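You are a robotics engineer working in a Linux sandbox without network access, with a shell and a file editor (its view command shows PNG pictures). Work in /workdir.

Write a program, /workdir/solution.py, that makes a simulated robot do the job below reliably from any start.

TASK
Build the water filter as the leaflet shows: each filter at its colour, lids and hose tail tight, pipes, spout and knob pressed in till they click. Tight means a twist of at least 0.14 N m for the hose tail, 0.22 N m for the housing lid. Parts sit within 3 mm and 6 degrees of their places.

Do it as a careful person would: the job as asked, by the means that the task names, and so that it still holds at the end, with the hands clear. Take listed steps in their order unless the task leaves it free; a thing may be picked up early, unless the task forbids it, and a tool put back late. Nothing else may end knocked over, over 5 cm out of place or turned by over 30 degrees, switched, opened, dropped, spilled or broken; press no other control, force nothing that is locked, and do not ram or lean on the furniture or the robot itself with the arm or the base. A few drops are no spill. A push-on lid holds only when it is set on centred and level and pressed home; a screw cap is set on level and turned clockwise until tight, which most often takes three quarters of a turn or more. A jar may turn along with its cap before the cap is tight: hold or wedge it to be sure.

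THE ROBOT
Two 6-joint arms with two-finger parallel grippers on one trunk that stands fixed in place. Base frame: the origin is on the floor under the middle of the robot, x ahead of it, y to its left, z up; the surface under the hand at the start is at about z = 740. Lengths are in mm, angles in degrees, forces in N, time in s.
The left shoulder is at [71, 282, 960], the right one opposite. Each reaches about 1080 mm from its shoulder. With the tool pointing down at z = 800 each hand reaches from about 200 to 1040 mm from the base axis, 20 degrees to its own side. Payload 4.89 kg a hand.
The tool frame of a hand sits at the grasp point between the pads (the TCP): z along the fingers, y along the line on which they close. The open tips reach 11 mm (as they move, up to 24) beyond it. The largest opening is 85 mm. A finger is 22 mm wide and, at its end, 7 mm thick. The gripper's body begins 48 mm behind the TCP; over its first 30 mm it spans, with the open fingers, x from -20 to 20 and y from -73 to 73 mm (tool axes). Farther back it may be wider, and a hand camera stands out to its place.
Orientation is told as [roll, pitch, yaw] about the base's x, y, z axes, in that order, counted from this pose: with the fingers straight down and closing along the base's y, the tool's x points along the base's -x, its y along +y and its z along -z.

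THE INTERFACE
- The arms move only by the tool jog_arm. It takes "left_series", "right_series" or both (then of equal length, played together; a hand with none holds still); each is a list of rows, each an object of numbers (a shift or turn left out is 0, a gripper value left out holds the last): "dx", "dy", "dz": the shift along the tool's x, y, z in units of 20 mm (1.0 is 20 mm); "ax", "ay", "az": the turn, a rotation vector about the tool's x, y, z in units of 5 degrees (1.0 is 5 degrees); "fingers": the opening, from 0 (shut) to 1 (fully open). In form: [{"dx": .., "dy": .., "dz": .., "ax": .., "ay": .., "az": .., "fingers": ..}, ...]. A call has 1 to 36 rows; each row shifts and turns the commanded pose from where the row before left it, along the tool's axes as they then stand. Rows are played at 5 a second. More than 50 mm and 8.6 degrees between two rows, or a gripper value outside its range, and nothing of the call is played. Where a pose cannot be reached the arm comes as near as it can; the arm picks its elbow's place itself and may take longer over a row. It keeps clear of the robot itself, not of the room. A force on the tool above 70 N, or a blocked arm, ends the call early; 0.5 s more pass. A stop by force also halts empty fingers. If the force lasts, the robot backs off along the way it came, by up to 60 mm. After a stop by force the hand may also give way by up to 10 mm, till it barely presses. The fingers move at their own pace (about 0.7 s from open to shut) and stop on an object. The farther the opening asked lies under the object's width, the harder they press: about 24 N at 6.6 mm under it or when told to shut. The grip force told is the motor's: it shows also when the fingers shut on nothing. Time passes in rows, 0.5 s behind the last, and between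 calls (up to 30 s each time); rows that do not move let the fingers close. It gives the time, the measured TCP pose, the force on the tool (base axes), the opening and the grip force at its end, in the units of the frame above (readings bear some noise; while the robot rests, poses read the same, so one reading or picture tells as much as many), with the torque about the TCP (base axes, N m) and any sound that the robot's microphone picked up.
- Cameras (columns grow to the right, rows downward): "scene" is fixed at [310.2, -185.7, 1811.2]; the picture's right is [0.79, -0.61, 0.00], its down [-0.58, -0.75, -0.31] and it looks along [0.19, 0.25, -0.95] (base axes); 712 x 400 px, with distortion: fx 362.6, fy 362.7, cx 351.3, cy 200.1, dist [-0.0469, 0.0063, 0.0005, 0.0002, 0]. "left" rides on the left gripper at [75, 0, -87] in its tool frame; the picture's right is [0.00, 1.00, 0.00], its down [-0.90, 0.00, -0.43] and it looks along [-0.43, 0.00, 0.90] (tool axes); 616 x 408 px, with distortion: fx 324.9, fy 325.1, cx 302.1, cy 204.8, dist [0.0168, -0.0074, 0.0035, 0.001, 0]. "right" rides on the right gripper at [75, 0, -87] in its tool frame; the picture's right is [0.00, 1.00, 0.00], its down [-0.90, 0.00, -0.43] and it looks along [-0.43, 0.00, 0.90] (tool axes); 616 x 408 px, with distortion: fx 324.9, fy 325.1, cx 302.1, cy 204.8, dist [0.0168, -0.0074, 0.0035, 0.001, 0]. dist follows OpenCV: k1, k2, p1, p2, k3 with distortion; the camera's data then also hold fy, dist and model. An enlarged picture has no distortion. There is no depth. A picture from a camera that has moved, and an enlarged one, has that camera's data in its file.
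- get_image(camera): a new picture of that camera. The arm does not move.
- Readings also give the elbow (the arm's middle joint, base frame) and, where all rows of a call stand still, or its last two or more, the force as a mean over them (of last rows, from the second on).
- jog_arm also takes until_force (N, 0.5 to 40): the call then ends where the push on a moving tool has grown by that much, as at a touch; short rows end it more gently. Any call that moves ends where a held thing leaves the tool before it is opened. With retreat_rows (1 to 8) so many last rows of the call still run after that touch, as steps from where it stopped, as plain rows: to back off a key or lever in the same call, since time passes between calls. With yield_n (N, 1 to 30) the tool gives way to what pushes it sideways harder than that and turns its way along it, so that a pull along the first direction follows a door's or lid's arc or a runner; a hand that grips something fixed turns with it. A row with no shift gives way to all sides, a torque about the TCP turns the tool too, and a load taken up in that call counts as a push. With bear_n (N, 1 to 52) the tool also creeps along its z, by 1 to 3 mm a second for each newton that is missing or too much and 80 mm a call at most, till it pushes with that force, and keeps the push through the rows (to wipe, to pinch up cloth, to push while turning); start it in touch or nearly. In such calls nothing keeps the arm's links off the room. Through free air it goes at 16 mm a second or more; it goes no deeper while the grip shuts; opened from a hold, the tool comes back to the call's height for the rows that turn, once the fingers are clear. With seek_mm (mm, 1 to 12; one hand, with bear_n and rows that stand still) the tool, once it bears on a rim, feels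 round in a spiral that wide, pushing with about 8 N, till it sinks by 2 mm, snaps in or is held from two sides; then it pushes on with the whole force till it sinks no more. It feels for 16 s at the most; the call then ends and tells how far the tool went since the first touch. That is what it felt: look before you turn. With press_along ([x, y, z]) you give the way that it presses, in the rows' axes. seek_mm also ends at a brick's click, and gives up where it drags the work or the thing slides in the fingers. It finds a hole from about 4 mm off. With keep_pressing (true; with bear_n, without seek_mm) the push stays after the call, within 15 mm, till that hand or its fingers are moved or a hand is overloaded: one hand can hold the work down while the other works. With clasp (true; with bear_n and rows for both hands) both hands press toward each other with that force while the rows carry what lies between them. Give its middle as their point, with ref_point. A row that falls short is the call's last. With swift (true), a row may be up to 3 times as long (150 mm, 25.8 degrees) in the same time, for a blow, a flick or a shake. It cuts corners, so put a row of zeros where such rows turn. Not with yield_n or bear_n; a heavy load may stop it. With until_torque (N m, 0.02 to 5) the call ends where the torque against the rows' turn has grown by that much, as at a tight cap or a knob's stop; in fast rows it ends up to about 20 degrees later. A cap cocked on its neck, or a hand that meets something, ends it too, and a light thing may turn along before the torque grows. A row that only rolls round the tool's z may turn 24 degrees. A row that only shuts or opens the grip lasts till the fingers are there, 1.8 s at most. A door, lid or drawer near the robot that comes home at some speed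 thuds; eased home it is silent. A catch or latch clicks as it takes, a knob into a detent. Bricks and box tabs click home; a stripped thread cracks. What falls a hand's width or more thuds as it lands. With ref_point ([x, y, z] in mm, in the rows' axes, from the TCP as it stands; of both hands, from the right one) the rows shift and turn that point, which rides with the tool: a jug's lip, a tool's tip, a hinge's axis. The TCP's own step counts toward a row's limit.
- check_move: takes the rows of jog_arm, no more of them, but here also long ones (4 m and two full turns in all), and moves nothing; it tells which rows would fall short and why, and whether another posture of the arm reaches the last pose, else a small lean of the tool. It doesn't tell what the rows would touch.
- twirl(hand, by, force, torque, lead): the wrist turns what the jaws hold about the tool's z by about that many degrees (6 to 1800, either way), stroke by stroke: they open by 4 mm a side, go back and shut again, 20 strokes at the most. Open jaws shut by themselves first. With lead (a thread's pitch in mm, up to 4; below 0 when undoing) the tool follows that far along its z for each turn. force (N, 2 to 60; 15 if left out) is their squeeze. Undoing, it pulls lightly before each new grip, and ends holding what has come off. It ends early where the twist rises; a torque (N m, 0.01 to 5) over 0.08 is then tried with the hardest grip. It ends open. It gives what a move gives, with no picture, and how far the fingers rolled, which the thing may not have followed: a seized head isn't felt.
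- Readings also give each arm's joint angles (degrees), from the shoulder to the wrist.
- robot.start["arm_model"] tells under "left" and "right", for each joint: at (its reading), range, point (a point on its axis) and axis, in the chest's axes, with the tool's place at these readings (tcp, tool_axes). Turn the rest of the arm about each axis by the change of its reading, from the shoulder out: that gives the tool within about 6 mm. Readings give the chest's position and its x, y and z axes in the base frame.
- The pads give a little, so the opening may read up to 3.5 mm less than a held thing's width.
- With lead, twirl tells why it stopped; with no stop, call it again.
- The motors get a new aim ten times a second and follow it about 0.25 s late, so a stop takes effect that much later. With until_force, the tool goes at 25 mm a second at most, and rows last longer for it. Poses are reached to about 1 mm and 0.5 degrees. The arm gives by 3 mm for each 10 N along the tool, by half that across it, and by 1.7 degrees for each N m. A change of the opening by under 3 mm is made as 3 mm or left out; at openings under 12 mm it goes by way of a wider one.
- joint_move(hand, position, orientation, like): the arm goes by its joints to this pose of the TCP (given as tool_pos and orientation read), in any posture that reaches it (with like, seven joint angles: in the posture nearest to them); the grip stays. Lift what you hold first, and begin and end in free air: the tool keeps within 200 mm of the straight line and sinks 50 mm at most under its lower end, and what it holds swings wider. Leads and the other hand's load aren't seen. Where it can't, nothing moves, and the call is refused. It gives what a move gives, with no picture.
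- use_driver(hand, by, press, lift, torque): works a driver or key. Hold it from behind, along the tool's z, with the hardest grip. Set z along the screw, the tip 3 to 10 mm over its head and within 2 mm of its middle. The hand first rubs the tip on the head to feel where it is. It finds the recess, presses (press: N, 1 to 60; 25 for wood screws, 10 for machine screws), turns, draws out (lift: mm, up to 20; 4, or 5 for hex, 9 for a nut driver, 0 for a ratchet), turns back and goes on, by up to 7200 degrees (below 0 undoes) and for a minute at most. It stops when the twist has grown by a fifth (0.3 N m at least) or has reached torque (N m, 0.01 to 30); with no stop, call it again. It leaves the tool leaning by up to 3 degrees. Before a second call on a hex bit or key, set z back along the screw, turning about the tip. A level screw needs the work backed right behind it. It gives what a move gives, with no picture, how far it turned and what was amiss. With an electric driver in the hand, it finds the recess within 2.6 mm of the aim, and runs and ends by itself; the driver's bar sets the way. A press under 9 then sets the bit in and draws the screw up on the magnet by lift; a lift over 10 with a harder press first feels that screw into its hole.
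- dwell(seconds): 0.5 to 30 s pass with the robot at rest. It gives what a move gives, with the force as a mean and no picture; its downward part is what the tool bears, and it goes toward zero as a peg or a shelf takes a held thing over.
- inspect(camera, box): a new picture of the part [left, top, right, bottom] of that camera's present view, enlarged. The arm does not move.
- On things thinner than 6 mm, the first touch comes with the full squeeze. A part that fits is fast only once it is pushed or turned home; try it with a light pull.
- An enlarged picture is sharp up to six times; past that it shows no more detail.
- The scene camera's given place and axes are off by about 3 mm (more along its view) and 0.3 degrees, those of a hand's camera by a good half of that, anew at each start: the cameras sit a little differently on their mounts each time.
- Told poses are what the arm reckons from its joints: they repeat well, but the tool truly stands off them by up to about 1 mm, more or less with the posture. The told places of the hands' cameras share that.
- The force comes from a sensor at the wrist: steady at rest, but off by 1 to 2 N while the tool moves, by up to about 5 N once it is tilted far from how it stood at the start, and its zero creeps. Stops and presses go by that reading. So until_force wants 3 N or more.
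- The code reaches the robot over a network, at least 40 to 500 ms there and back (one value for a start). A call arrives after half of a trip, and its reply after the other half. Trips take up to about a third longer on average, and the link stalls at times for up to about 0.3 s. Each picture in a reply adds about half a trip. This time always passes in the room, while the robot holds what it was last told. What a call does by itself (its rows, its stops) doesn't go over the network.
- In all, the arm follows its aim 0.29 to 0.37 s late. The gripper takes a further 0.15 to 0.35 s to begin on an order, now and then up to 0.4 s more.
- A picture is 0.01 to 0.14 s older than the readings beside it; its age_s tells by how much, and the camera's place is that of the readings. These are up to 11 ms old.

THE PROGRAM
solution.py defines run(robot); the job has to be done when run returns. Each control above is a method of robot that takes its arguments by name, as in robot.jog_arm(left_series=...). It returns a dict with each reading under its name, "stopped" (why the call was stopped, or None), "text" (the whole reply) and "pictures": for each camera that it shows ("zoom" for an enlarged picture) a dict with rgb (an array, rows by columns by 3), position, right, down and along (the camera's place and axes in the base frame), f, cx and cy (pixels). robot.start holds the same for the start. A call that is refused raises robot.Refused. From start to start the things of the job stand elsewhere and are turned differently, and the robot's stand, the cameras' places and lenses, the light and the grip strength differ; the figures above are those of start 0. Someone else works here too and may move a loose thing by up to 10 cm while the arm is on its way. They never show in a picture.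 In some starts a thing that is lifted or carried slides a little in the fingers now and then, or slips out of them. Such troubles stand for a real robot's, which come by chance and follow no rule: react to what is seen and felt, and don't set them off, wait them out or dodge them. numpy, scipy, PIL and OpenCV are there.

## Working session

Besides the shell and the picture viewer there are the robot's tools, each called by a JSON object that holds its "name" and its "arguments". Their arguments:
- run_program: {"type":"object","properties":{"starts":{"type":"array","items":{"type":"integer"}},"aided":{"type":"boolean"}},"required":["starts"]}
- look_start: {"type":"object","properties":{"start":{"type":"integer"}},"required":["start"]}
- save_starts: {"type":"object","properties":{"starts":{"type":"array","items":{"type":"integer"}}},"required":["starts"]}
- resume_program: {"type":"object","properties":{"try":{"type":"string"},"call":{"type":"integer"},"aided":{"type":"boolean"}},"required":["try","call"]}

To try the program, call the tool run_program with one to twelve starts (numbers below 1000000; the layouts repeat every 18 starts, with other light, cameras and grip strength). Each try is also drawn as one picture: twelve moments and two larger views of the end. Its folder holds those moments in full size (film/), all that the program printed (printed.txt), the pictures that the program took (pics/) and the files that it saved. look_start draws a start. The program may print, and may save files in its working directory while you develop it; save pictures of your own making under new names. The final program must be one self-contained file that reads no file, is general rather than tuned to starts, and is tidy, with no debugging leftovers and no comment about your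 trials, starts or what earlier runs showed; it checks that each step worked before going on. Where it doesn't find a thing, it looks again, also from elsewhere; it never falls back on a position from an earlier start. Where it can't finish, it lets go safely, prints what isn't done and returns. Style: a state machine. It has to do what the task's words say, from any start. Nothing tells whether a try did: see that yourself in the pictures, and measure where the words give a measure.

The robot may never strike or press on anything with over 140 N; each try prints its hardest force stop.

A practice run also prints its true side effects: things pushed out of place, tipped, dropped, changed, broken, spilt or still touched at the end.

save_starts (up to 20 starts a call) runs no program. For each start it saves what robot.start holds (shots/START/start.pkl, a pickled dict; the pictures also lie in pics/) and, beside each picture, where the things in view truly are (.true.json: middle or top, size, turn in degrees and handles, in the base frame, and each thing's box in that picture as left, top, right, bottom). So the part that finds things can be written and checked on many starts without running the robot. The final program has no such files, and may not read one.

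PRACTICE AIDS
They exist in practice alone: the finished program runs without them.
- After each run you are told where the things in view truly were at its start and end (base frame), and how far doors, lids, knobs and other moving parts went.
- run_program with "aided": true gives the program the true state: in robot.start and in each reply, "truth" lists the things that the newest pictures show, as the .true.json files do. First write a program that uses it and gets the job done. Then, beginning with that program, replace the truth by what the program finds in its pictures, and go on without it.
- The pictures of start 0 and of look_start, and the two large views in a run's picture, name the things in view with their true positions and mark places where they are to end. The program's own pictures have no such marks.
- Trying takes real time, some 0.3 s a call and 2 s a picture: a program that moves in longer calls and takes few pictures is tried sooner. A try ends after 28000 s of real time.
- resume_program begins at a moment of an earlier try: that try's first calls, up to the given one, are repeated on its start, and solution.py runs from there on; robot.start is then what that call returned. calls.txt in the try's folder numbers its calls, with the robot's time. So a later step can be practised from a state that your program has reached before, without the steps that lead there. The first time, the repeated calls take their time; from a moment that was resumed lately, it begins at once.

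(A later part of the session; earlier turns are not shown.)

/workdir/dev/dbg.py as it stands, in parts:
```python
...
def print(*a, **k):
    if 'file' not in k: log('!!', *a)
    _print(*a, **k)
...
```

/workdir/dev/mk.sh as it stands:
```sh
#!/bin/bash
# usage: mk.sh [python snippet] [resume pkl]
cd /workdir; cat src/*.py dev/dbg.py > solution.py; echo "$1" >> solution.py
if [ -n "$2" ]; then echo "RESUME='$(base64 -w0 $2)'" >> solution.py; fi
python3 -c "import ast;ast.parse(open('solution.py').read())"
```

```bash
cd /workdir; cp -r src src_025; dev/mk.sh ""; cat dev/sum.py; python3 -c "print([(s, s%18) for s in (306,307,308,309,310,312,313,314,317,319,320,322)])"
```

```text
import sys,glob,re
# one line per move
for d in sorted(glob.glob(f'/workdir/runs/{sys.argv[1]}*')):
    print('==',d[-12:]); line=''
    for l in open(d+'/log.txt'):
        l=l.rstrip()
        if 'APPROACH' in l:
            print(line) if line else 0
            m=re.match(r'(\[\d+\]) APPROACH (.*) (left|right) spin (\S+) lean (\S+) cost (\S+) drop \S+ (\S+)',l); line=f"{m[1]} {m[2][:4]} {m[3][0]}{m[5]}{'~' if m[7]=='aside' else ''}"
        elif l.startswith('!!'): line+=' '+l[:60]
        elif l.startswith('    sight'): line+=' S'+l.split()[1]
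        elif l.startswith('    gauge'):
            m=re.match(r'\s+gauge (\S+) vs nominal \[(.*?)\] \[(.*?)\]',l); a=m[2].split(', '); b=m[3].split(', '); line+=f' G{m[1]}({a[0]},{a[2]},{b[1]})'
        elif l.startswith('    find_seat'): line+=' B'+l.split()[1]
        elif re.match(r'\[\d+\] (PRESS|SCREW|RELEASE) gap',l): line+=' '+l.split()[1][0]+l.split()[3]
        elif 'seek_mm' in l: line+=' SEEK'
        elif l.startswith('    check'):
            m=re.match(r'\s+check (\S+) \[(.*?)\] (\S+)',l); line+=f" C{m[1]}({m[2].replace(' ','')},t{m[3]})"
        if "'heard'" in l: line+=' <'+re.search(r"'heard': ([^}]*)",l)[1][:30]+'>'
    print(line)
[(306, 0), (307, 1), (308, 2), (309, 3), (310, 4), (312, 6), (313, 7), (314, 8), (317, 11), (319, 13), (320, 14), (322, 16)]
```

{"name": "run_program", "arguments": {"starts": [306,307,308,309,310,312,313,314,317,319,320,322], "aided": true}}

```text
start 306: the program ran to its end; ended at 1245 s after 487 calls; force stops 0; side effects: none; picture: runs/025_start306/film.png
truly, at the start (base frame, mm): drip cup middle [464.0, -80.0, 763.0], turned 149.0 degrees; filter housing middle [662.0, 352.0, 802.0], turned -139.0 degrees; sediment filter middle [598.0, 255.0, 798.0], turned 144.0 degrees; housing seal middle [481.0, 185.0, 761.0], turned -90.0 degrees; carbon filter middle [528.0, 268.0, 798.0], turned -90.0 degrees; housing seal middle [466.0, -168.0, 761.0], turned -90.0 degrees; mineral filter middle [717.0, 272.0, 798.0], turned 130.0 degrees; housing seal middle [466.0, -252.0, 761.0], turned -90.0 degrees; hose tail middle [524.0, 77.0, 763.0], turned -111.0 degrees; flow knob middle [519.0, 9.0, 760.0], turned -19.0 degrees; housing lid middle [561.0, -230.0, 768.0], turned -90.0 degrees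; link pipe middle [661.0, -221.0, 835.0], turned -90.0 degrees; housing lid middle [561.0, -330.0, 768.0], turned -90.0 degrees; link pipe middle [661.0, -267.0, 835.0], turned -90.0 degrees; housing lid middle [422.0, -353.0, 768.0], turned 162.0 degrees; link pipe middle [661.0, -313.0, 835.0], turned -90.0 degrees
truly, at the end (base frame, mm): drip cup middle [608.0, -130.0, 773.0], turned 135.0 degrees; filter housing middle [631.0, -64.0, 812.0], turned -179.0 degrees; sediment filter middle [631.0, 106.0, 826.0], turned 135.0 degrees; housing seal middle [631.0, -64.0, 852.0], turned -71.0 degrees; filter housing middle [631.0, 21.0, 812.0], turned -89.0 degrees; carbon filter middle [631.0, 20.0, 826.0], turned -119.0 degrees; housing seal middle [631.0, 20.0, 852.0], turned -60.0 degrees; filter housing middle [630.0, 106.0, 812.0], turned -179.0 degrees; mineral filter middle [630.0, -65.0, 826.0], turned 101.0 degrees; housing seal middle [630.0, 106.0, 852.0], turned -57.0 degrees; hose tail middle [672.0, 163.0, 792.0], turned 45.0 degrees; flow knob middle [598.0, 163.0, 785.0], turned -18.0 degrees; housing lid middle [631.0, -64.0, 871.0], turned -69.0 degrees; link pipe middle [654.0, 106.0, 842.0], turned -90.0 degrees; housing lid middle [630.0, 106.0, 871.0], turned -53.0 degrees; link pipe middle [654.0, 21.0, 842.0], turned -90.0 degrees
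Trouble: the seal slipped out of the fingers.
Trouble: the lid was missed.
Trouble: the spout slipped out of the fingers.
undone []

start 307: the program ran to its end; ended at 1010 s after 394 calls; force stops 0; side effects: none; picture: runs/025_start307/film.png
truly, at the start (base frame, mm): drip cup middle [463.0, -186.0, 763.0], turned 1.0 degrees; filter housing middle [844.0, 229.0, 766.0], turned -124.0 degrees; sediment filter middle [566.0, 158.0, 798.0], turned -88.0 degrees; housing seal middle [481.0, 85.0, 761.0], turned -90.0 degrees; filter housing middle [531.0, 294.0, 802.0], turned 75.0 degrees; carbon filter middle [507.0, 167.0, 798.0], turned -172.0 degrees; housing seal middle [466.0, -268.0, 761.0], turned -90.0 degrees; filter housing middle [429.0, 256.0, 802.0], turned 106.0 degrees; mineral filter middle [671.0, 132.0, 798.0], turned -116.0 degrees; housing seal middle [466.0, -352.0, 761.0], turned -90.0 degrees; hose tail middle [466.0, 7.0, 763.0], turned 67.0 degrees; flow knob middle [482.0, -63.0, 760.0], turned -147.0 degrees; housing lid middle [548.0, -355.0, 768.0], turned 9.0 degrees; link pipe middle [661.0, -321.0, 835.0], turned -90.0 degrees; housing lid middle [561.0, -430.0, 768.0], turned -90.0 degrees; link pipe middle [661.0, -367.0, 835.0], turned -90.0 degrees
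truly, at the end (base frame, mm): drip cup middle [607.0, -230.0, 773.0], turned -30.0 degrees; filter housing middle [631.0, -165.0, 812.0], turned -179.0 degrees; sediment filter middle [630.0, 4.0, 826.0], turned -106.0 degrees; housing seal middle [631.0, 5.0, 852.0], turned -119.0 degrees; filter housing middle [631.0, -80.0, 812.0], turned 91.0 degrees; carbon filter middle [631.0, -80.0, 826.0], turned 173.0 degrees; housing seal middle [631.0, -80.0, 852.0], turned -119.0 degrees; filter housing middle [631.0, 5.0, 812.0], turned 91.0 degrees; mineral filter middle [630.0, -165.0, 826.0], turned -131.0 degrees; housing seal middle [631.0, -164.0, 852.0], turned -132.0 degrees; hose tail middle [672.0, 63.0, 792.0], turned 169.0 degrees; flow knob middle [598.0, 62.0, 785.0], turned -146.0 degrees; housing lid middle [631.0, -80.0, 871.0], turned 70.0 degrees; link pipe middle [654.0, 5.0, 842.0], turned -90.0 degrees; housing lid middle [631.0, -165.0, 871.0], turned -89.0 degrees; link pipe middle [654.0, -80.0, 842.0], turned -90.0 degrees
undone []

start 308: the program ran to its end; ended at 1025 s after 419 calls; force stops 0; side effects: none; picture: runs/025_start308/film.png
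truly, at the start (base frame, mm): drip cup middle [664.0, 100.0, 763.0], turned -64.0 degrees; filter housing middle [920.0, 373.0, 802.0], turned 26.0 degrees; sediment filter middle [789.0, 272.0, 798.0], turned -90.0 degrees; housing seal middle [681.0, 185.0, 761.0], turned -90.0 degrees; filter housing middle [736.0, 387.0, 802.0], turned 173.0 degrees; carbon filter middle [711.0, 253.0, 798.0], turned 26.0 degrees; housing seal middle [666.0, -168.0, 761.0], turned -90.0 degrees; filter housing middle [647.0, 344.0, 802.0], turned -151.0 degrees; mineral filter middle [860.0, 228.0, 798.0], turned 116.0 degrees; housing seal middle [666.0, -252.0, 761.0], turned -90.0 degrees; hose tail middle [737.0, 171.0, 763.0], turned 148.0 degrees; flow knob middle [669.0, -28.0, 760.0], turned -4.0 degrees; housing lid middle [770.0, -232.0, 768.0], turned -63.0 degrees; link pipe middle [861.0, -221.0, 835.0], turned -90.0 degrees; housing lid middle [761.0, -330.0, 768.0], turned -90.0 degrees; link pipe middle [861.0, -267.0, 835.0], turned -90.0 degrees
truly, at the end (base frame, mm): drip cup middle [807.0, -130.0, 773.0], turned -79.0 degrees; filter housing middle [831.0, 105.0, 812.0], turned 1.0 degrees; sediment filter middle [830.0, 105.0, 826.0], turned -105.0 degrees; housing seal middle [831.0, 105.0, 852.0], turned -104.0 degrees; filter housing middle [831.0, -65.0, 812.0], turned 90.0 degrees; carbon filter middle [830.0, 19.0, 826.0], turned 13.0 degrees; housing seal middle [830.0, 20.0, 852.0], turned -105.0 degrees; filter housing middle [831.0, 20.0, 812.0], turned -179.0 degrees; mineral filter middle [830.0, -66.0, 826.0], turned 87.0 degrees; housing seal middle [831.0, -66.0, 852.0], turned -72.0 degrees; hose tail middle [873.0, 162.0, 792.0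], turned 24.0 degrees; flow knob middle [799.0, 162.0, 785.0], turned 11.0 degrees; housing lid middle [831.0, 105.0, 871.0], turned -4.0 degrees; link pipe middle [854.0, 105.0, 842.0], turned -90.0 degrees; housing lid middle [831.0, 20.0, 871.0], turned -107.0 degrees; link pipe middle [854.0, 20.0, 842.0], turned -90.0 degrees
undone []

start 309: the program ran to its end; ended at 887 s after 355 calls; force stops 0; side effects: none; picture: runs/025_start309/film.png
truly, at the start (base frame, mm): drip cup middle [458.0, -173.0, 763.0], turned -179.0 degrees; filter housing middle [671.0, 247.0, 802.0], turned -62.0 degrees; sediment filter middle [553.0, 143.0, 798.0], turned 25.0 degrees; housing seal middle [431.0, 85.0, 761.0], turned -90.0 degrees; filter housing middle [571.0, 401.0, 766.0], turned 160.0 degrees; carbon filter middle [482.0, 151.0, 798.0], turned 12.0 degrees; housing seal middle [416.0, -268.0, 761.0], turned -90.0 degrees; filter housing middle [360.0, 309.0, 802.0], turned -153.0 degrees; mineral filter middle [689.0, 158.0, 798.0], turned 47.0 degrees; housing seal middle [416.0, -352.0, 761.0], turned -90.0 degrees; hose tail middle [446.0, 5.0, 767.0], turned -90.0 degrees; flow knob middle [448.0, -63.0, 760.0], turned 22.0 degrees; housing lid middle [511.0, -330.0, 768.0], turned -90.0 degrees; link pipe middle [611.0, -321.0, 835.0], turned -90.0 degrees; housing lid middle [511.0, -430.0, 768.0], turned -90.0 degrees; link pipe middle [611.0, -367.0, 835.0], turned -90.0 degrees
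truly, at the end (base frame, mm): drip cup middle [558.0, -230.0, 773.0], turned 167.0 degrees; filter housing middle [581.0, -80.0, 812.0], turned -89.0 degrees; sediment filter middle [580.0, 6.0, 826.0], turned 8.0 degrees; housing seal middle [581.0, 5.0, 852.0], turned -119.0 degrees; filter housing middle [581.0, -165.0, 812.0], turned 91.0 degrees; carbon filter middle [582.0, -79.0, 826.0], turned 0.0 degrees; housing seal middle [581.0, -80.0, 852.0], turned -125.0 degrees; filter housing middle [581.0, 5.0, 812.0], turned -179.0 degrees; mineral filter middle [581.0, -164.0, 826.0], turned 19.0 degrees; housing seal middle [581.0, -164.0, 852.0], turned -70.0 degrees; hose tail middle [623.0, 62.0, 792.0], turned -85.0 degrees; flow knob middle [549.0, 62.0, 785.0], turned 36.0 degrees; housing lid middle [581.0, -80.0, 871.0], turned -52.0 degrees; link pipe middle [604.0, 6.0, 842.0], turned -90.0 degrees; housing lid middle [581.0, -165.0, 871.0], turned -90.0 degrees; link pipe middle [604.0, -80.0, 842.0], turned -90.0 degrees
undone []

start 310: the program ran to its end; ended at 887 s after 359 calls; force stops 0; side effects: none; picture: runs/025_start310/film.png
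truly, at the start (base frame, mm): drip cup middle [560.0, -87.0, 763.0], turned -66.0 degrees; filter housing middle [763.0, 342.0, 802.0], turned -77.0 degrees; sediment filter middle [574.0, 269.0, 798.0], turned 139.0 degrees; housing seal middle [531.0, 185.0, 761.0], turned -90.0 degrees; filter housing middle [639.0, 360.0, 802.0], turned -91.0 degrees; carbon filter middle [506.0, 272.0, 798.0], turned 104.0 degrees; housing seal middle [516.0, -168.0, 761.0], turned -90.0 degrees; filter housing middle [498.0, 366.0, 802.0], turned -169.0 degrees; mineral filter middle [709.0, 239.0, 798.0], turned -142.0 degrees; housing seal middle [516.0, -252.0, 761.0], turned -90.0 degrees; hose tail middle [561.0, 72.0, 763.0], turned -65.0 degrees; flow knob middle [515.0, 6.0, 760.0], turned 50.0 degrees; housing lid middle [611.0, -230.0, 768.0], turned -90.0 degrees; link pipe middle [711.0, -221.0, 835.0], turned -90.0 degrees; housing lid middle [611.0, -330.0, 768.0], turned -90.0 degrees; link pipe middle [711.0, -267.0, 835.0], turned -90.0 degrees
truly, at the end (base frame, mm): drip cup middle [657.0, -131.0, 773.0], turned -66.0 degrees; filter housing middle [681.0, 105.0, 812.0], turned -89.0 degrees; sediment filter middle [681.0, 105.0, 826.0], turned 126.0 degrees; housing seal middle [681.0, 105.0, 852.0], turned -105.0 degrees; filter housing middle [681.0, -65.0, 812.0], turned -179.0 degrees; carbon filter middle [682.0, 19.0, 826.0], turned 88.0 degrees; housing seal middle [681.0, 20.0, 852.0], turned -118.0 degrees; filter housing middle [681.0, 20.0, 812.0], turned -179.0 degrees; mineral filter middle [680.0, -66.0, 826.0], turned -173.0 degrees; housing seal middle [681.0, -65.0, 852.0], turned -116.0 degrees; hose tail middle [723.0, 162.0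, 792.0], turned -106.0 degrees; flow knob middle [649.0, 162.0, 785.0], turned 46.0 degrees; housing lid middle [681.0, 105.0, 871.0], turned -69.0 degrees; link pipe middle [704.0, 105.0, 842.0], turned -90.0 degrees; housing lid middle [681.0, -65.0, 871.0], turned -88.0 degrees; link pipe middle [704.0, 20.0, 842.0], turned -90.0 degrees
undone []

start 312: the program ran to its end; ended at 914 s after 360 calls; force stops 0; side effects: none; picture: runs/025_start312/film.png
truly, at the start (base frame, mm): drip cup middle [602.0, -46.0, 763.0], turned 83.0 degrees; filter housing middle [778.0, 409.0, 802.0], turned -115.0 degrees; sediment filter middle [734.0, 239.0, 798.0], turned -38.0 degrees; housing seal middle [581.0, 185.0, 761.0], turned -90.0 degrees; filter housing middle [689.0, 360.0, 802.0], turned -91.0 degrees; carbon filter middle [558.0, 257.0, 798.0], turned -54.0 degrees; housing seal middle [566.0, -168.0, 761.0], turned -90.0 degrees; filter housing middle [565.0, 362.0, 802.0], turned -167.0 degrees; mineral filter middle [838.0, 175.0, 798.0], turned 40.0 degrees; housing seal middle [566.0, -252.0, 761.0], turned -90.0 degrees; hose tail middle [613.0, 102.0, 763.0], turned 23.0 degrees; flow knob middle [596.0, 10.0, 760.0], turned -90.0 degrees; housing lid middle [676.0, -238.0, 768.0], turned -49.0 degrees; link pipe middle [761.0, -221.0, 835.0], turned -90.0 degrees; housing lid middle [661.0, -330.0, 768.0], turned -90.0 degrees; link pipe middle [761.0, -267.0, 835.0], turned -90.0 degrees
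truly, at the end (base frame, mm): drip cup middle [707.0, -130.0, 773.0], turned 37.0 degrees; filter housing middle [731.0, 20.0, 812.0], turned -179.0 degrees; sediment filter middle [730.0, 105.0, 826.0], turned -47.0 degrees; housing seal middle [731.0, 105.0, 852.0], turned -104.0 degrees; filter housing middle [731.0, -65.0, 812.0], turned -179.0 degrees; carbon filter middle [730.0, 19.0, 826.0], turned -69.0 degrees; housing seal middle [730.0, 20.0, 852.0], turned -109.0 degrees; filter housing middle [731.0, 105.0, 812.0], turned -179.0 degrees; mineral filter middle [729.0, -65.0, 826.0], turned 24.0 degrees; housing seal middle [730.0, -65.0, 852.0], turned -118.0 degrees; hose tail middle [773.0, 162.0, 792.0], turned -150.0 degrees; flow knob middle [699.0, 162.0, 785.0], turned -91.0 degrees; housing lid middle [731.0, 105.0, 871.0], turned -27.0 degrees; link pipe middle [754.0, 20.0, 842.0], turned -90.0 degrees; housing lid middle [731.0, -65.0, 871.0], turned -90.0 degrees; link pipe middle [754.0, 105.0, 842.0], turned -90.0 degrees
undone []

start 313: the program ran to its end; ended at 1005 s after 390 calls; force stops 0; side effects: none; picture: runs/025_start313/film.png
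truly, at the start (base frame, mm): drip cup middle [497.0, -69.0, 763.0], turned -93.0 degrees; filter housing middle [740.0, 346.0, 802.0], turned 154.0 degrees; sediment filter middle [596.0, 254.0, 798.0], turned -146.0 degrees; housing seal middle [481.0, 185.0, 761.0], turned -90.0 degrees; filter housing middle [640.0, 370.0, 802.0], turned -176.0 degrees; carbon filter middle [497.0, 272.0, 798.0], turned -90.0 degrees; housing seal middle [466.0, -168.0, 761.0], turned -90.0 degrees; filter housing middle [548.0, 366.0, 802.0], turned -96.0 degrees; mineral filter middle [677.0, 242.0, 798.0], turned -112.0 degrees; housing seal middle [466.0, -252.0, 761.0], turned -90.0 degrees; hose tail middle [473.0, 78.0, 763.0], turned 16.0 degrees; flow knob middle [529.0, -11.0, 760.0], turned 8.0 degrees; housing lid middle [550.0, -236.0, 768.0], turned -170.0 degrees; link pipe middle [661.0, -221.0, 835.0], turned -90.0 degrees; housing lid middle [561.0, -330.0, 768.0], turned -90.0 degrees; link pipe middle [661.0, -267.0, 835.0], turned -90.0 degrees
truly, at the end (base frame, mm): drip cup middle [606.0, -130.0, 773.0], turned -109.0 degrees; filter housing middle [631.0, 20.0, 812.0], turned 90.0 degrees; sediment filter middle [630.0, 105.0, 826.0], turned -159.0 degrees; housing seal middle [631.0, 105.0, 852.0], turned -93.0 degrees; filter housing middle [631.0, 105.0, 812.0], turned -180.0 degrees; carbon filter middle [630.0, 21.0, 826.0], turned -120.0 degrees; housing seal middle [631.0, 20.0, 852.0], turned -116.0 degrees; filter housing middle [630.0, -65.0, 812.0], turned 180.0 degrees; mineral filter middle [629.0, -65.0, 826.0], turned -140.0 degrees; housing seal middle [629.0, -64.0, 852.0], turned -118.0 degrees; hose tail middle [674.0, 162.0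, 792.0], turned 173.0 degrees; flow knob middle [600.0, 163.0, 785.0], turned 8.0 degrees; housing lid middle [631.0, 105.0, 871.0], turned -156.0 degrees; link pipe middle [655.0, 105.0, 842.0], turned -91.0 degrees; housing lid middle [630.0, -65.0, 871.0], turned -93.0 degrees; link pipe middle [654.0, 20.0, 842.0], turned -90.0 degrees
Trouble: the hose tail slipped out of the fingers.
undone []

start 314: the program ran to its end; ended at 941 s after 355 calls; force stops 0; side effects: none; picture: runs/025_start314/film.png
truly, at the start (base frame, mm): drip cup middle [537.0, -107.0, 763.0], turned 6.0 degrees; filter housing middle [721.0, 346.0, 802.0], turned 34.0 degrees; sediment filter middle [630.0, 172.0, 798.0], turned 2.0 degrees; housing seal middle [531.0, 135.0, 761.0], turned -90.0 degrees; filter housing middle [630.0, 357.0, 802.0], turned -71.0 degrees; carbon filter middle [547.0, 222.0, 798.0], turned -90.0 degrees; housing seal middle [516.0, -218.0, 761.0], turned -90.0 degrees; filter housing middle [520.0, 356.0, 802.0], turned 19.0 degrees; mineral filter middle [791.0, 169.0, 798.0], turned -34.0 degrees; housing seal middle [516.0, -302.0, 761.0], turned -90.0 degrees; hose tail middle [587.0, 88.0, 763.0], turned -179.0 degrees; flow knob middle [527.0, -38.0, 760.0], turned 175.0 degrees; housing lid middle [611.0, -280.0, 768.0], turned -90.0 degrees; link pipe middle [711.0, -271.0, 835.0], turned -90.0 degrees; housing lid middle [607.0, -434.0, 768.0], turned 83.0 degrees; link pipe middle [711.0, -317.0, 835.0], turned -90.0 degrees
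truly, at the end (base frame, mm): drip cup middle [657.0, -180.0, 773.0], turned -25.0 degrees; filter housing middle [681.0, -30.0, 812.0], turned 1.0 degrees; sediment filter middle [680.0, 55.0, 826.0], turned 2.0 degrees; housing seal middle [681.0, 55.0, 852.0], turned -103.0 degrees; filter housing middle [681.0, 55.0, 812.0], turned -89.0 degrees; carbon filter middle [681.0, -31.0, 826.0], turned -118.0 degrees; housing seal middle [680.0, -30.0, 852.0], turned -115.0 degrees; filter housing middle [681.0, -115.0, 812.0], turned 1.0 degrees; mineral filter middle [681.0, -116.0, 826.0], turned -45.0 degrees; housing seal middle [681.0, -115.0, 852.0], turned -118.0 degrees; hose tail middle [723.0, 112.0, 792.0], turned 19.0 degrees; flow knob middle [649.0, 112.0, 785.0], turned -126.0 degrees; housing lid middle [681.0, 55.0, 871.0], turned -68.0 degrees; link pipe middle [705.0, 55.0, 842.0], turned -90.0 degrees; housing lid middle [681.0, -115.0, 871.0], turned 114.0 degrees; link pipe middle [704.0, -30.0, 842.0], turned -90.0 degrees
undone []

start 317: the program ran to its end; ended at 1071 s after 407 calls; force stops 0; side effects: none; picture: runs/025_start317/film.png
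truly, at the start (base frame, mm): drip cup middle [659.0, -63.0, 763.0], turned 101.0 degrees; filter housing middle [1034.0, 394.0, 766.0], turned 114.0 degrees; sediment filter middle [759.0, 247.0, 798.0], turned 19.0 degrees; housing seal middle [681.0, 185.0, 761.0], turned -90.0 degrees; filter housing middle [706.0, 488.0, 766.0], turned -34.0 degrees; carbon filter middle [697.0, 272.0, 798.0], turned -90.0 degrees; housing seal middle [666.0, -168.0, 761.0], turned -90.0 degrees; filter housing middle [618.0, 108.0, 802.0], turned 165.0 degrees; mineral filter middle [851.0, 272.0, 798.0], turned -120.0 degrees; housing seal middle [666.0, -252.0, 761.0], turned -90.0 degrees; hose tail middle [706.0, 83.0, 763.0], turned 97.0 degrees; flow knob middle [730.0, -21.0, 760.0], turned 139.0 degrees; housing lid middle [761.0, -230.0, 768.0], turned -90.0 degrees; link pipe middle [861.0, -221.0, 835.0], turned -90.0 degrees; housing lid middle [761.0, -330.0, 768.0], turned -90.0 degrees; link pipe middle [861.0, -267.0, 835.0], turned -90.0 degrees
truly, at the end (base frame, mm): drip cup middle [808.0, -129.0, 773.0], turned 100.0 degrees; filter housing middle [830.0, -64.0, 812.0], turned -179.0 degrees; sediment filter middle [829.0, 106.0, 826.0], turned 4.0 degrees; housing seal middle [830.0, 105.0, 852.0], turned -104.0 degrees; filter housing middle [830.0, 21.0, 812.0], turned -89.0 degrees; carbon filter middle [830.0, 19.0, 826.0], turned -103.0 degrees; housing seal middle [830.0, 21.0, 852.0], turned -103.0 degrees; filter housing middle [830.0, 106.0, 812.0], turned -179.0 degrees; mineral filter middle [831.0, -64.0, 826.0], turned -153.0 degrees; housing seal middle [831.0, -64.0, 852.0], turned -71.0 degrees; hose tail middle [872.0, 163.0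, 792.0], turned -155.0 degrees; flow knob middle [798.0, 163.0, 785.0], turned 152.0 degrees; housing lid middle [830.0, 21.0, 871.0], turned -89.0 degrees; link pipe middle [853.0, 106.0, 842.0], turned -90.0 degrees; housing lid middle [830.0, 106.0, 871.0], turned -89.0 degrees; link pipe middle [854.0, 21.0, 842.0], turned -90.0 degrees
undone []

start 319: the program ran to its end; ended at 953 s after 376 calls; force stops 0; side effects: none; picture: runs/025_start319/film.png
truly, at the start (base frame, mm): drip cup middle [584.0, -164.0, 763.0], turned 40.0 degrees; filter housing middle [835.0, 224.0, 802.0], turned -36.0 degrees; sediment filter middle [755.0, 199.0, 798.0], turned -100.0 degrees; housing seal middle [581.0, 85.0, 761.0], turned -90.0 degrees; filter housing middle [745.0, 292.0, 802.0], turned 88.0 degrees; carbon filter middle [606.0, 189.0, 798.0], turned -4.0 degrees; housing seal middle [566.0, -268.0, 761.0], turned -90.0 degrees; filter housing middle [527.0, 281.0, 802.0], turned 3.0 degrees; mineral filter middle [821.0, 140.0, 798.0], turned 63.0 degrees; housing seal middle [566.0, -352.0, 761.0], turned -90.0 degrees; hose tail middle [580.0, -6.0, 763.0], turned -159.0 degrees; flow knob middle [596.0, -90.0, 760.0], turned -90.0 degrees; housing lid middle [669.0, -319.0, 768.0], turned 83.0 degrees; link pipe middle [761.0, -321.0, 835.0], turned -90.0 degrees; housing lid middle [628.0, -502.0, 765.0], turned -71.0 degrees; link pipe middle [761.0, -367.0, 835.0], turned -90.0 degrees
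truly, at the end (base frame, mm): drip cup middle [706.0, -231.0, 773.0], turned 24.0 degrees; filter housing middle [730.0, -80.0, 812.0], turned -89.0 degrees; sediment filter middle [729.0, 5.0, 826.0], turned -110.0 degrees; housing seal middle [731.0, 5.0, 852.0], turned -116.0 degrees; filter housing middle [730.0, -165.0, 812.0], turned 1.0 degrees; carbon filter middle [730.0, -81.0, 826.0], turned -17.0 degrees; housing seal middle [730.0, -80.0, 852.0], turned -117.0 degrees; filter housing middle [731.0, 5.0, 812.0], turned 1.0 degrees; mineral filter middle [729.0, -164.0, 826.0], turned 49.0 degrees; hose tail middle [773.0, 62.0, 792.0], turned 42.0 degrees; flow knob middle [699.0, 62.0, 785.0], turned -75.0 degrees; housing lid middle [730.0, -80.0, 871.0], turned 68.0 degrees; link pipe middle [754.0, 5.0, 842.0], turned -90.0 degrees; housing lid middle [730.0, -165.0, 871.0], turned 39.0 degrees; link pipe middle [754.0, -80.0, 842.0], turned -90.0 degrees; housing lid middle [731.0, 5.0, 871.0], turned 16.0 degrees
undone []

start 320: the program ran to its end; ended at 1032 s after 408 calls; force stops 0; side effects: none; picture: runs/025_start320/film.png
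truly, at the start (base frame, mm): drip cup middle [574.0, -191.0, 763.0], turned -121.0 degrees; filter housing middle [753.0, 388.0, 766.0], turned 36.0 degrees; sediment filter middle [665.0, 186.0, 798.0], turned 31.0 degrees; housing seal middle [581.0, 85.0, 761.0], turned -90.0 degrees; filter housing middle [747.0, 210.0, 802.0], turned 116.0 degrees; carbon filter middle [578.0, 150.0, 798.0], turned -172.0 degrees; housing seal middle [566.0, -268.0, 761.0], turned -90.0 degrees; filter housing middle [538.0, 285.0, 802.0], turned 53.0 degrees; mineral filter middle [826.0, 194.0, 798.0], turned -46.0 degrees; housing seal middle [566.0, -352.0, 761.0], turned -90.0 degrees; hose tail middle [596.0, 5.0, 767.0], turned -90.0 degrees; flow knob middle [569.0, -102.0, 760.0], turned 175.0 degrees; housing lid middle [661.0, -330.0, 768.0], turned -90.0 degrees; link pipe middle [761.0, -321.0, 835.0], turned -90.0 degrees; housing lid middle [661.0, -430.0, 768.0], turned -90.0 degrees; link pipe middle [761.0, -367.0, 835.0], turned -90.0 degrees
truly, at the end (base frame, mm): drip cup middle [708.0, -230.0, 773.0], turned -151.0 degrees; filter housing middle [731.0, -165.0, 812.0], turned 1.0 degrees; sediment filter middle [732.0, 6.0, 826.0], turned 31.0 degrees; housing seal middle [731.0, 5.0, 852.0], turned -118.0 degrees; filter housing middle [731.0, -80.0, 812.0], turned 91.0 degrees; carbon filter middle [731.0, -80.0, 826.0], turned 175.0 degrees; filter housing middle [731.0, 5.0, 812.0], turned 1.0 degrees; hose tail middle [773.0, 62.0, 792.0], turned -87.0 degrees; flow knob middle [699.0, 62.0, 785.0], turned -169.0 degrees; housing lid middle [731.0, 5.0, 871.0], turned -60.0 degrees; link pipe middle [754.0, 5.0, 842.0], turned -90.0 degrees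; housing lid middle [731.0, -165.0, 871.0], turned -91.0 degrees; link pipe middle [754.0, -80.0, 842.0], turned -90.0 degrees; housing lid middle [731.0, -80.0, 871.0], turned -22.0 degrees; link pipe middle [755.0, -165.0, 842.0], turned -90.0 degrees; swan spout middle [743.0, -230.0, 856.0], turned -90.0 degrees
Trouble: the seal slipped out of the fingers.
undone []

start 322: the program ran to its end; ended at 1275 s after 482 calls; force stops 0; side effects: none; picture: runs/025_start322/film.png
truly, at the start (base frame, mm): drip cup middle [486.0, -118.0, 763.0], turned 160.0 degrees; filter housing middle [800.0, 439.0, 766.0], turned 148.0 degrees; sediment filter middle [589.0, 222.0, 798.0], turned -90.0 degrees; housing seal middle [481.0, 135.0, 761.0], turned -90.0 degrees; filter housing middle [409.0, 442.0, 766.0], turned -146.0 degrees; carbon filter middle [530.0, 213.0, 798.0], turned -91.0 degrees; housing seal middle [466.0, -218.0, 761.0], turned -90.0 degrees; filter housing middle [456.0, 265.0, 802.0], turned 59.0 degrees; mineral filter middle [681.0, 222.0, 798.0], turned -90.0 degrees; housing seal middle [466.0, -302.0, 761.0], turned -90.0 degrees; hose tail middle [506.0, 9.0, 763.0], turned 133.0 degrees; flow knob middle [466.0, -36.0, 760.0], turned 75.0 degrees; housing lid middle [579.0, -305.0, 768.0], turned -23.0 degrees; link pipe middle [661.0, -271.0, 835.0], turned -90.0 degrees; housing lid middle [532.0, -447.0, 767.0], turned -158.0 degrees; link pipe middle [661.0, -317.0, 835.0], turned -90.0 degrees
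truly, at the end (base frame, mm): drip cup middle [608.0, -180.0, 773.0], turned 160.0 degrees; filter housing middle [631.0, -30.0, 812.0], turned 91.0 degrees; sediment filter middle [630.0, 56.0, 826.0], turned -104.0 degrees; housing seal middle [630.0, 55.0, 852.0], turned -122.0 degrees; filter housing middle [631.0, -115.0, 812.0], turned 1.0 degrees; carbon filter middle [631.0, -30.0, 826.0], turned -109.0 degrees; housing seal middle [631.0, -30.0, 852.0], turned -126.0 degrees; filter housing middle [631.0, 55.0, 812.0], turned 1.0 degrees; mineral filter middle [630.0, -115.0, 826.0], turned -118.0 degrees; housing seal middle [631.0, -115.0, 852.0], turned -117.0 degrees; hose tail middle [673.0, 112.0, 792.0], turned 149.0 degrees; flow knob middle [599.0, 112.0, 785.0], turned 75.0 degrees; housing lid middle [631.0, 55.0, 871.0], turned -91.0 degrees; link pipe middle [654.0, 55.0, 842.0], turned -90.0 degrees; housing lid middle [631.0, -115.0, 871.0], turned -65.0 degrees; link pipe middle [654.0, -30.0, 842.0], turned -90.0 degrees
Trouble: the hose tail was missed.
Trouble: the hose tail slipped out of the fingers.
undone []
```

```bash
cd /workdir; ls runs/025_start306 | grep -v pkl; ls runs/025_start306/film; python3 dev/sum.py 025_start306; python3 dev/sum.py 025_start322; grep -h "'heard'" runs/025*/log.txt | grep -o "'heard': [^}]*" | sort | uniq -c
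```

```text
calls.txt
film
film.png
log.txt
pics
printed.txt
solution.py
00_0s.png
01_22s.png
02_72s.png
03_98s.png
04_140s.png
05_266s.png
06_383s.png
07_480s.png
08_664s.png
09_876s.png
10_1175s.png
11_1245s.png
== 025_start306
[20] drip r0 S1.36 G0.97(0.4,0.6,-0.4) G0.44(0.4,-0.8,-0.4) B0.97 R-0.7 C0.42(0.0,-0.1,-1.3,t0.6)
[35] knob r0 S1.40 G0.85(-0.5,-0.2,0.4) G0.9(-0.4,-0.3,0.4) B1.0 P1.2 <'snap', 'stopped in row 11 (ri> R-2.4 C1.00(-0.1,0.1,0.9,t0.6)
[51] hose r45~ S1.18 G0.81(0.4,0.8,-0.4) G0.93(0.0,1.1,-0.5) R2.0
[65] hose r0 S1.32 G0.92(0.3,-0.3,-0.2) G0.83(0.3,-0.4,-0.5) B1.0 S4.5 C0.93(0.1,0.0,-1.0,t0.7)
[82] hous r0 S1.19 G0.76(-0.7,-0.3,0.3) G0.47(-0.4,-0.6,0.1) B0.99 R-0.4 C0.36(0.1,0.1,0.4,t0.5)
[97] hous r0 S0.93 G0.77(-0.1,1.0,0.2) G0.5(-0.5,-0.3,0.5) B0.99 R0.1 C0.35(0.0,0.1,-0.1,t0.4)
[111] hous l0 S1.25 G0.73(-0.4,1.1,0.3) G0.3(-0.4,1.1,0.3) B0.98 SEEK R2.4 C0.37(-0.0,-0.1,0.5,t0.5)
[129] sedi l0 S1.33 G0.96(-0.1,0.6,-0.0) G0.92(0.2,0.8,-0.2) B1.0 R7.0 C0.87(0.3,0.3,0.9,t0.8)
[144] carb l0 S1.42 G0.91(-0.2,0.1,0.0) G0.9(-0.3,0.1,0.0) B0.99 R7.3 C0.86(-0.1,-0.1,-1.3,t0.2)
[158] mine l0 S1.42 G0.98(1.0,1.4,-0.8) G0.9(0.5,1.3,-0.4) B0.99 R9.0 C0.74(0.0,0.0,-1.8,t0.2)
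[172] seal l0 S1.43 G0.98(-0.4,0.8,-0.2) !! Trouble: the seal slipped out of the fingers.
[209] seal r0 S1.43 G0.99(-0.7,0.8,-0.3) G1.0(-0.9,1.0,-0.1) B0.99 R25.3 C1.00(-0.1,-0.3,8.3,t13.9) C0.99(-0.9,-0.0,1.9,t3.4)
[233] seal r0 S1.43 G0.99(-0.4,0.7,-0.0) G1.0(-0.5,0.8,0.4) B0.99 R25.7 C0.97(-0.1,-0.3,7.4,t12.4) C0.97(-0.2,-1.1,1.6,t3.2)
[257] seal r0 S1.42 G1.0(-0.7,4.3,-0.2) G0.97(-0.6,-2.8,1.3) B1.0 G0.99(-0.6,-2.7,1.2) B1.0 R25.2 C0.99(-0.1,-0.6,7.9,t19.3) C1.00(-0.7,1.3,1.8,t3.1)
[283] lid r0 S1.24 !! Trouble: the lid was missed.
[315] lid l0 S1.21 G0.86(-0.0,0.4,-0.2) G0.88(0.0,0.2,-0.4) B1.0 S6.5 C0.87(-0.0,-0.4,0.8,t1.0)
[333] lid r0 S1.27 G0.8(0.3,1.6,-0.2) G0.83(0.3,1.4,-0.1) B1.0 G0.87(0.4,1.4,-0.0) B1.0 S7.0 C0.90(0.1,0.4,0.4,t0.8)
[354] lid r-30~ S1.07 G0.78(0.3,-0.8,0.3) G0.77(0.5,-0.8,0.1) R-0.1
[367] lid r0 S1.23 G0.86(0.8,0.6,-1.2) G0.86(0.8,0.5,-1.2) B1.0 S7.1 C0.92(-0.0,0.3,0.2,t0.5)
[384] link r-20 G0.96(0.8,0.3,-0.3) B1.0 P-0.3 <'snap', 'stopped in row 11 (ri> R-1.5
[398] link r-20 G1.0(1.7,0.1,-0.5) B0.96 P-0.0 <'snap', 'stopped in row 10 (ri> R-1.2
[411] link r-20 G0.98(0.5,-0.2,-0.2) B0.97 P0.3 <'snap', 'stopped in row 10 (ri> R-0.8
[425] spou r-32 !! Trouble: the spout slipped out of the fingers.
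[455] spou l105~ G0.76(0.1,0.5,-0.7) G0.51(-1.1,0.4,0.6) G0.72(2.2,-0.2,-0.8) G0.59(2.1,0.0,-0.8) B0.95 SEEK P-0.1 <'snap', 'stopped in row 10 (ri> R-1.3 !! undone []
== 025_start322
[20] drip r0 S1.39 G0.96(0.1,-0.1,0.0) G0.34(0.1,-0.1,0.0) B0.9 R1.3 C0.17(-0.0,0.1,0.4,t0.3)
[35] knob r0 S1.42 G0.9(0.1,-0.1,-0.2) G0.95(0.3,2.1,-0.2) B0.96 P2.1 <'snap', 'stopped in row 9 (rig> R0.4 C0.98(0.0,-0.1,-0.2,t0.8)
[52] hose r45~ S1.01 !! Trouble: the hose tail was missed.
[84] hose l70~ S0.98 G0.73(-0.1,0.0,-0.0) G0.81(-0.1,0.1,-0.1) R-1.2
[98] hose l45~ S0.94 !! Trouble: the hose tail slipped out of the fingers.
[130] hose r45~ S1.00 G0.96(0.1,0.6,-0.1) G0.95(-0.7,1.4,-0.1) R2.9
[144] hose r0 S1.31 G0.9(0.0,1.2,0.0) G0.82(0.0,1.0,-0.2) B0.83 S5.5 C0.89(0.1,0.1,0.2,t0.2)
[162] hous r0 S0.99 G0.75(-0.8,1.6,0.3) G0.41(-1.4,0.6,0.8) B0.92 R1.0 C0.34(0.1,0.0,0.2,t0.3)
[177] hous l-55~ S0.87 G0.2(0.3,0.0,0.0) G0.28(0.3,0.0,0.0) R2.0
[192] hous l0 S1.12 G0.88(0.6,0.8,-0.5) G0.48(-0.5,0.8,0.4) B0.93 R0.6 C0.40(0.1,-0.1,1.4,t0.9)
[207] hous l-45~ S0.90 G0.49(1.1,-1.8,-0.4) G0.64(0.4,-1.0,-0.3) R1.5
[222] hous l0 S1.15 G0.79(-0.6,0.5,0.4) G0.49(-1.3,0.4,0.9) B0.83 R0.5 C0.41(0.0,-0.0,0.1,t0.4)
[236] sedi l0 S1.24 G0.92(0.3,0.6,-0.3) G0.88(0.4,0.7,-0.4) B0.95 R7.8 C0.75(-0.0,0.3,0.9,t0.8)
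[251] carb l0 S1.41 G0.96(0.1,0.5,-0.3) G0.88(-0.4,0.6,0.1) B0.92 R7.6 C0.83(0.3,0.4,-0.7,t1.1)
[265] mine l0 S1.42 G0.98(0.1,-0.5,-0.4) G0.9(-0.2,-0.5,-0.3) B0.98 R6.6 C0.69(0.1,0.2,-0.4,t0.9)
[279] seal l0 S1.43 G0.98(-0.2,0.7,-0.2) G1.0(-0.4,1.0,-0.1) B1.0 R26.1 C1.00(-0.7,-0.6,9.4,t14.9) C0.97(-0.5,0.5,2.0,t3.3)
[303] seal l0 S1.44 G0.99(-0.3,0.7,-0.4) G0.91(0.0,0.8,0.8) B0.96 R25.3 C1.00(-0.2,0.6,8.0,t11.3) C0.97(-0.4,1.2,1.8,t3.1)
[327] seal l0 S1.43 G0.98(-0.4,1.4,-1.1) G0.97(-0.6,1.7,-1.1) B0.98 R25.3 C1.00(-0.0,0.1,8.9,t16.7) C0.98(-0.6,1.1,1.9,t3.4)
[351] lid l0 S1.18 G0.91(0.2,0.6,-1.1) G0.78(0.3,0.5,-1.4) B1.0 S6.9 C0.85(-0.2,-0.1,-0.3,t1.1)
[369] lid r0 S1.31 G0.77(0.7,0.5,-0.6) G0.84(0.7,0.3,-0.3) B0.95 G0.85(0.6,0.3,-0.3) B0.95 S6.7 C0.89(0.1,0.6,0.7,t0.7)
[389] lid r-10~ S1.35 G0.83(-0.1,1.3,0.4) G0.81(-0.1,1.2,0.5) R1.7
[402] lid r0 S1.21 G0.92(0.2,0.6,-0.3) G0.87(0.3,0.5,-0.3) B0.98 S6.6 C0.86(0.1,0.4,-0.2,t1.1)
[419] link r-20 G0.82(2.0,0.8,-0.5) B0.98 P-0.0 <'snap', 'stopped in row 11 (ri> R-1.5
[433] link r-20 G0.98(1.0,1.3,-0.4) B0.97 P0.5 <'snap', 'stopped in row 10 (ri> R-0.8
[447] link r-20 G0.92(1.0,2.2,-0.6) B0.99 G1.0(1.0,2.2,-0.6) B1.0 P1.9 <'snap', 'stopped in row 8 (rig> R0.7
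[464] spou r-32 G0.84(1.3,1.5,-0.6) B0.95 G0.89(1.1,1.4,-0.5) B0.98 P0.6 <'snap', 'stopped in row 10 (ri> R-0.6 !! undone []
      1 'heard': 'snap'
     12 'heard': 'snap', 'stopped in row 10 (right hand)': "the force on the tool changed by as much as was asked; the commanded pose now lies on the row's line, as far along as the tool got"
     14 'heard': 'snap', 'stopped in row 11 (right hand)': "the force on the tool changed by as much as was asked; the commanded pose now lies on the row's line, as far along as the tool got"
      1 'heard': 'snap', 'stopped in row 7 (right hand)': "the force on the tool changed by as much as was asked; the commanded pose now lies on the row's line, as far along as the tool got"
      2 'heard': 'snap', 'stopped in row 8 (left hand)': "the force on the tool changed by as much as was asked; the commanded pose now lies on the row's line, as far along as the tool got"
     16 'heard': 'snap', 'stopped in row 8 (right hand)': "the force on the tool changed by as much as was asked; the commanded pose now lies on the row's line, as far along as the tool got"
     14 'heard': 'snap', 'stopped in row 9 (right hand)': "the force on the tool changed by as much as was asked; the commanded pose now lies on the row's line, as far along as the tool got"
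```

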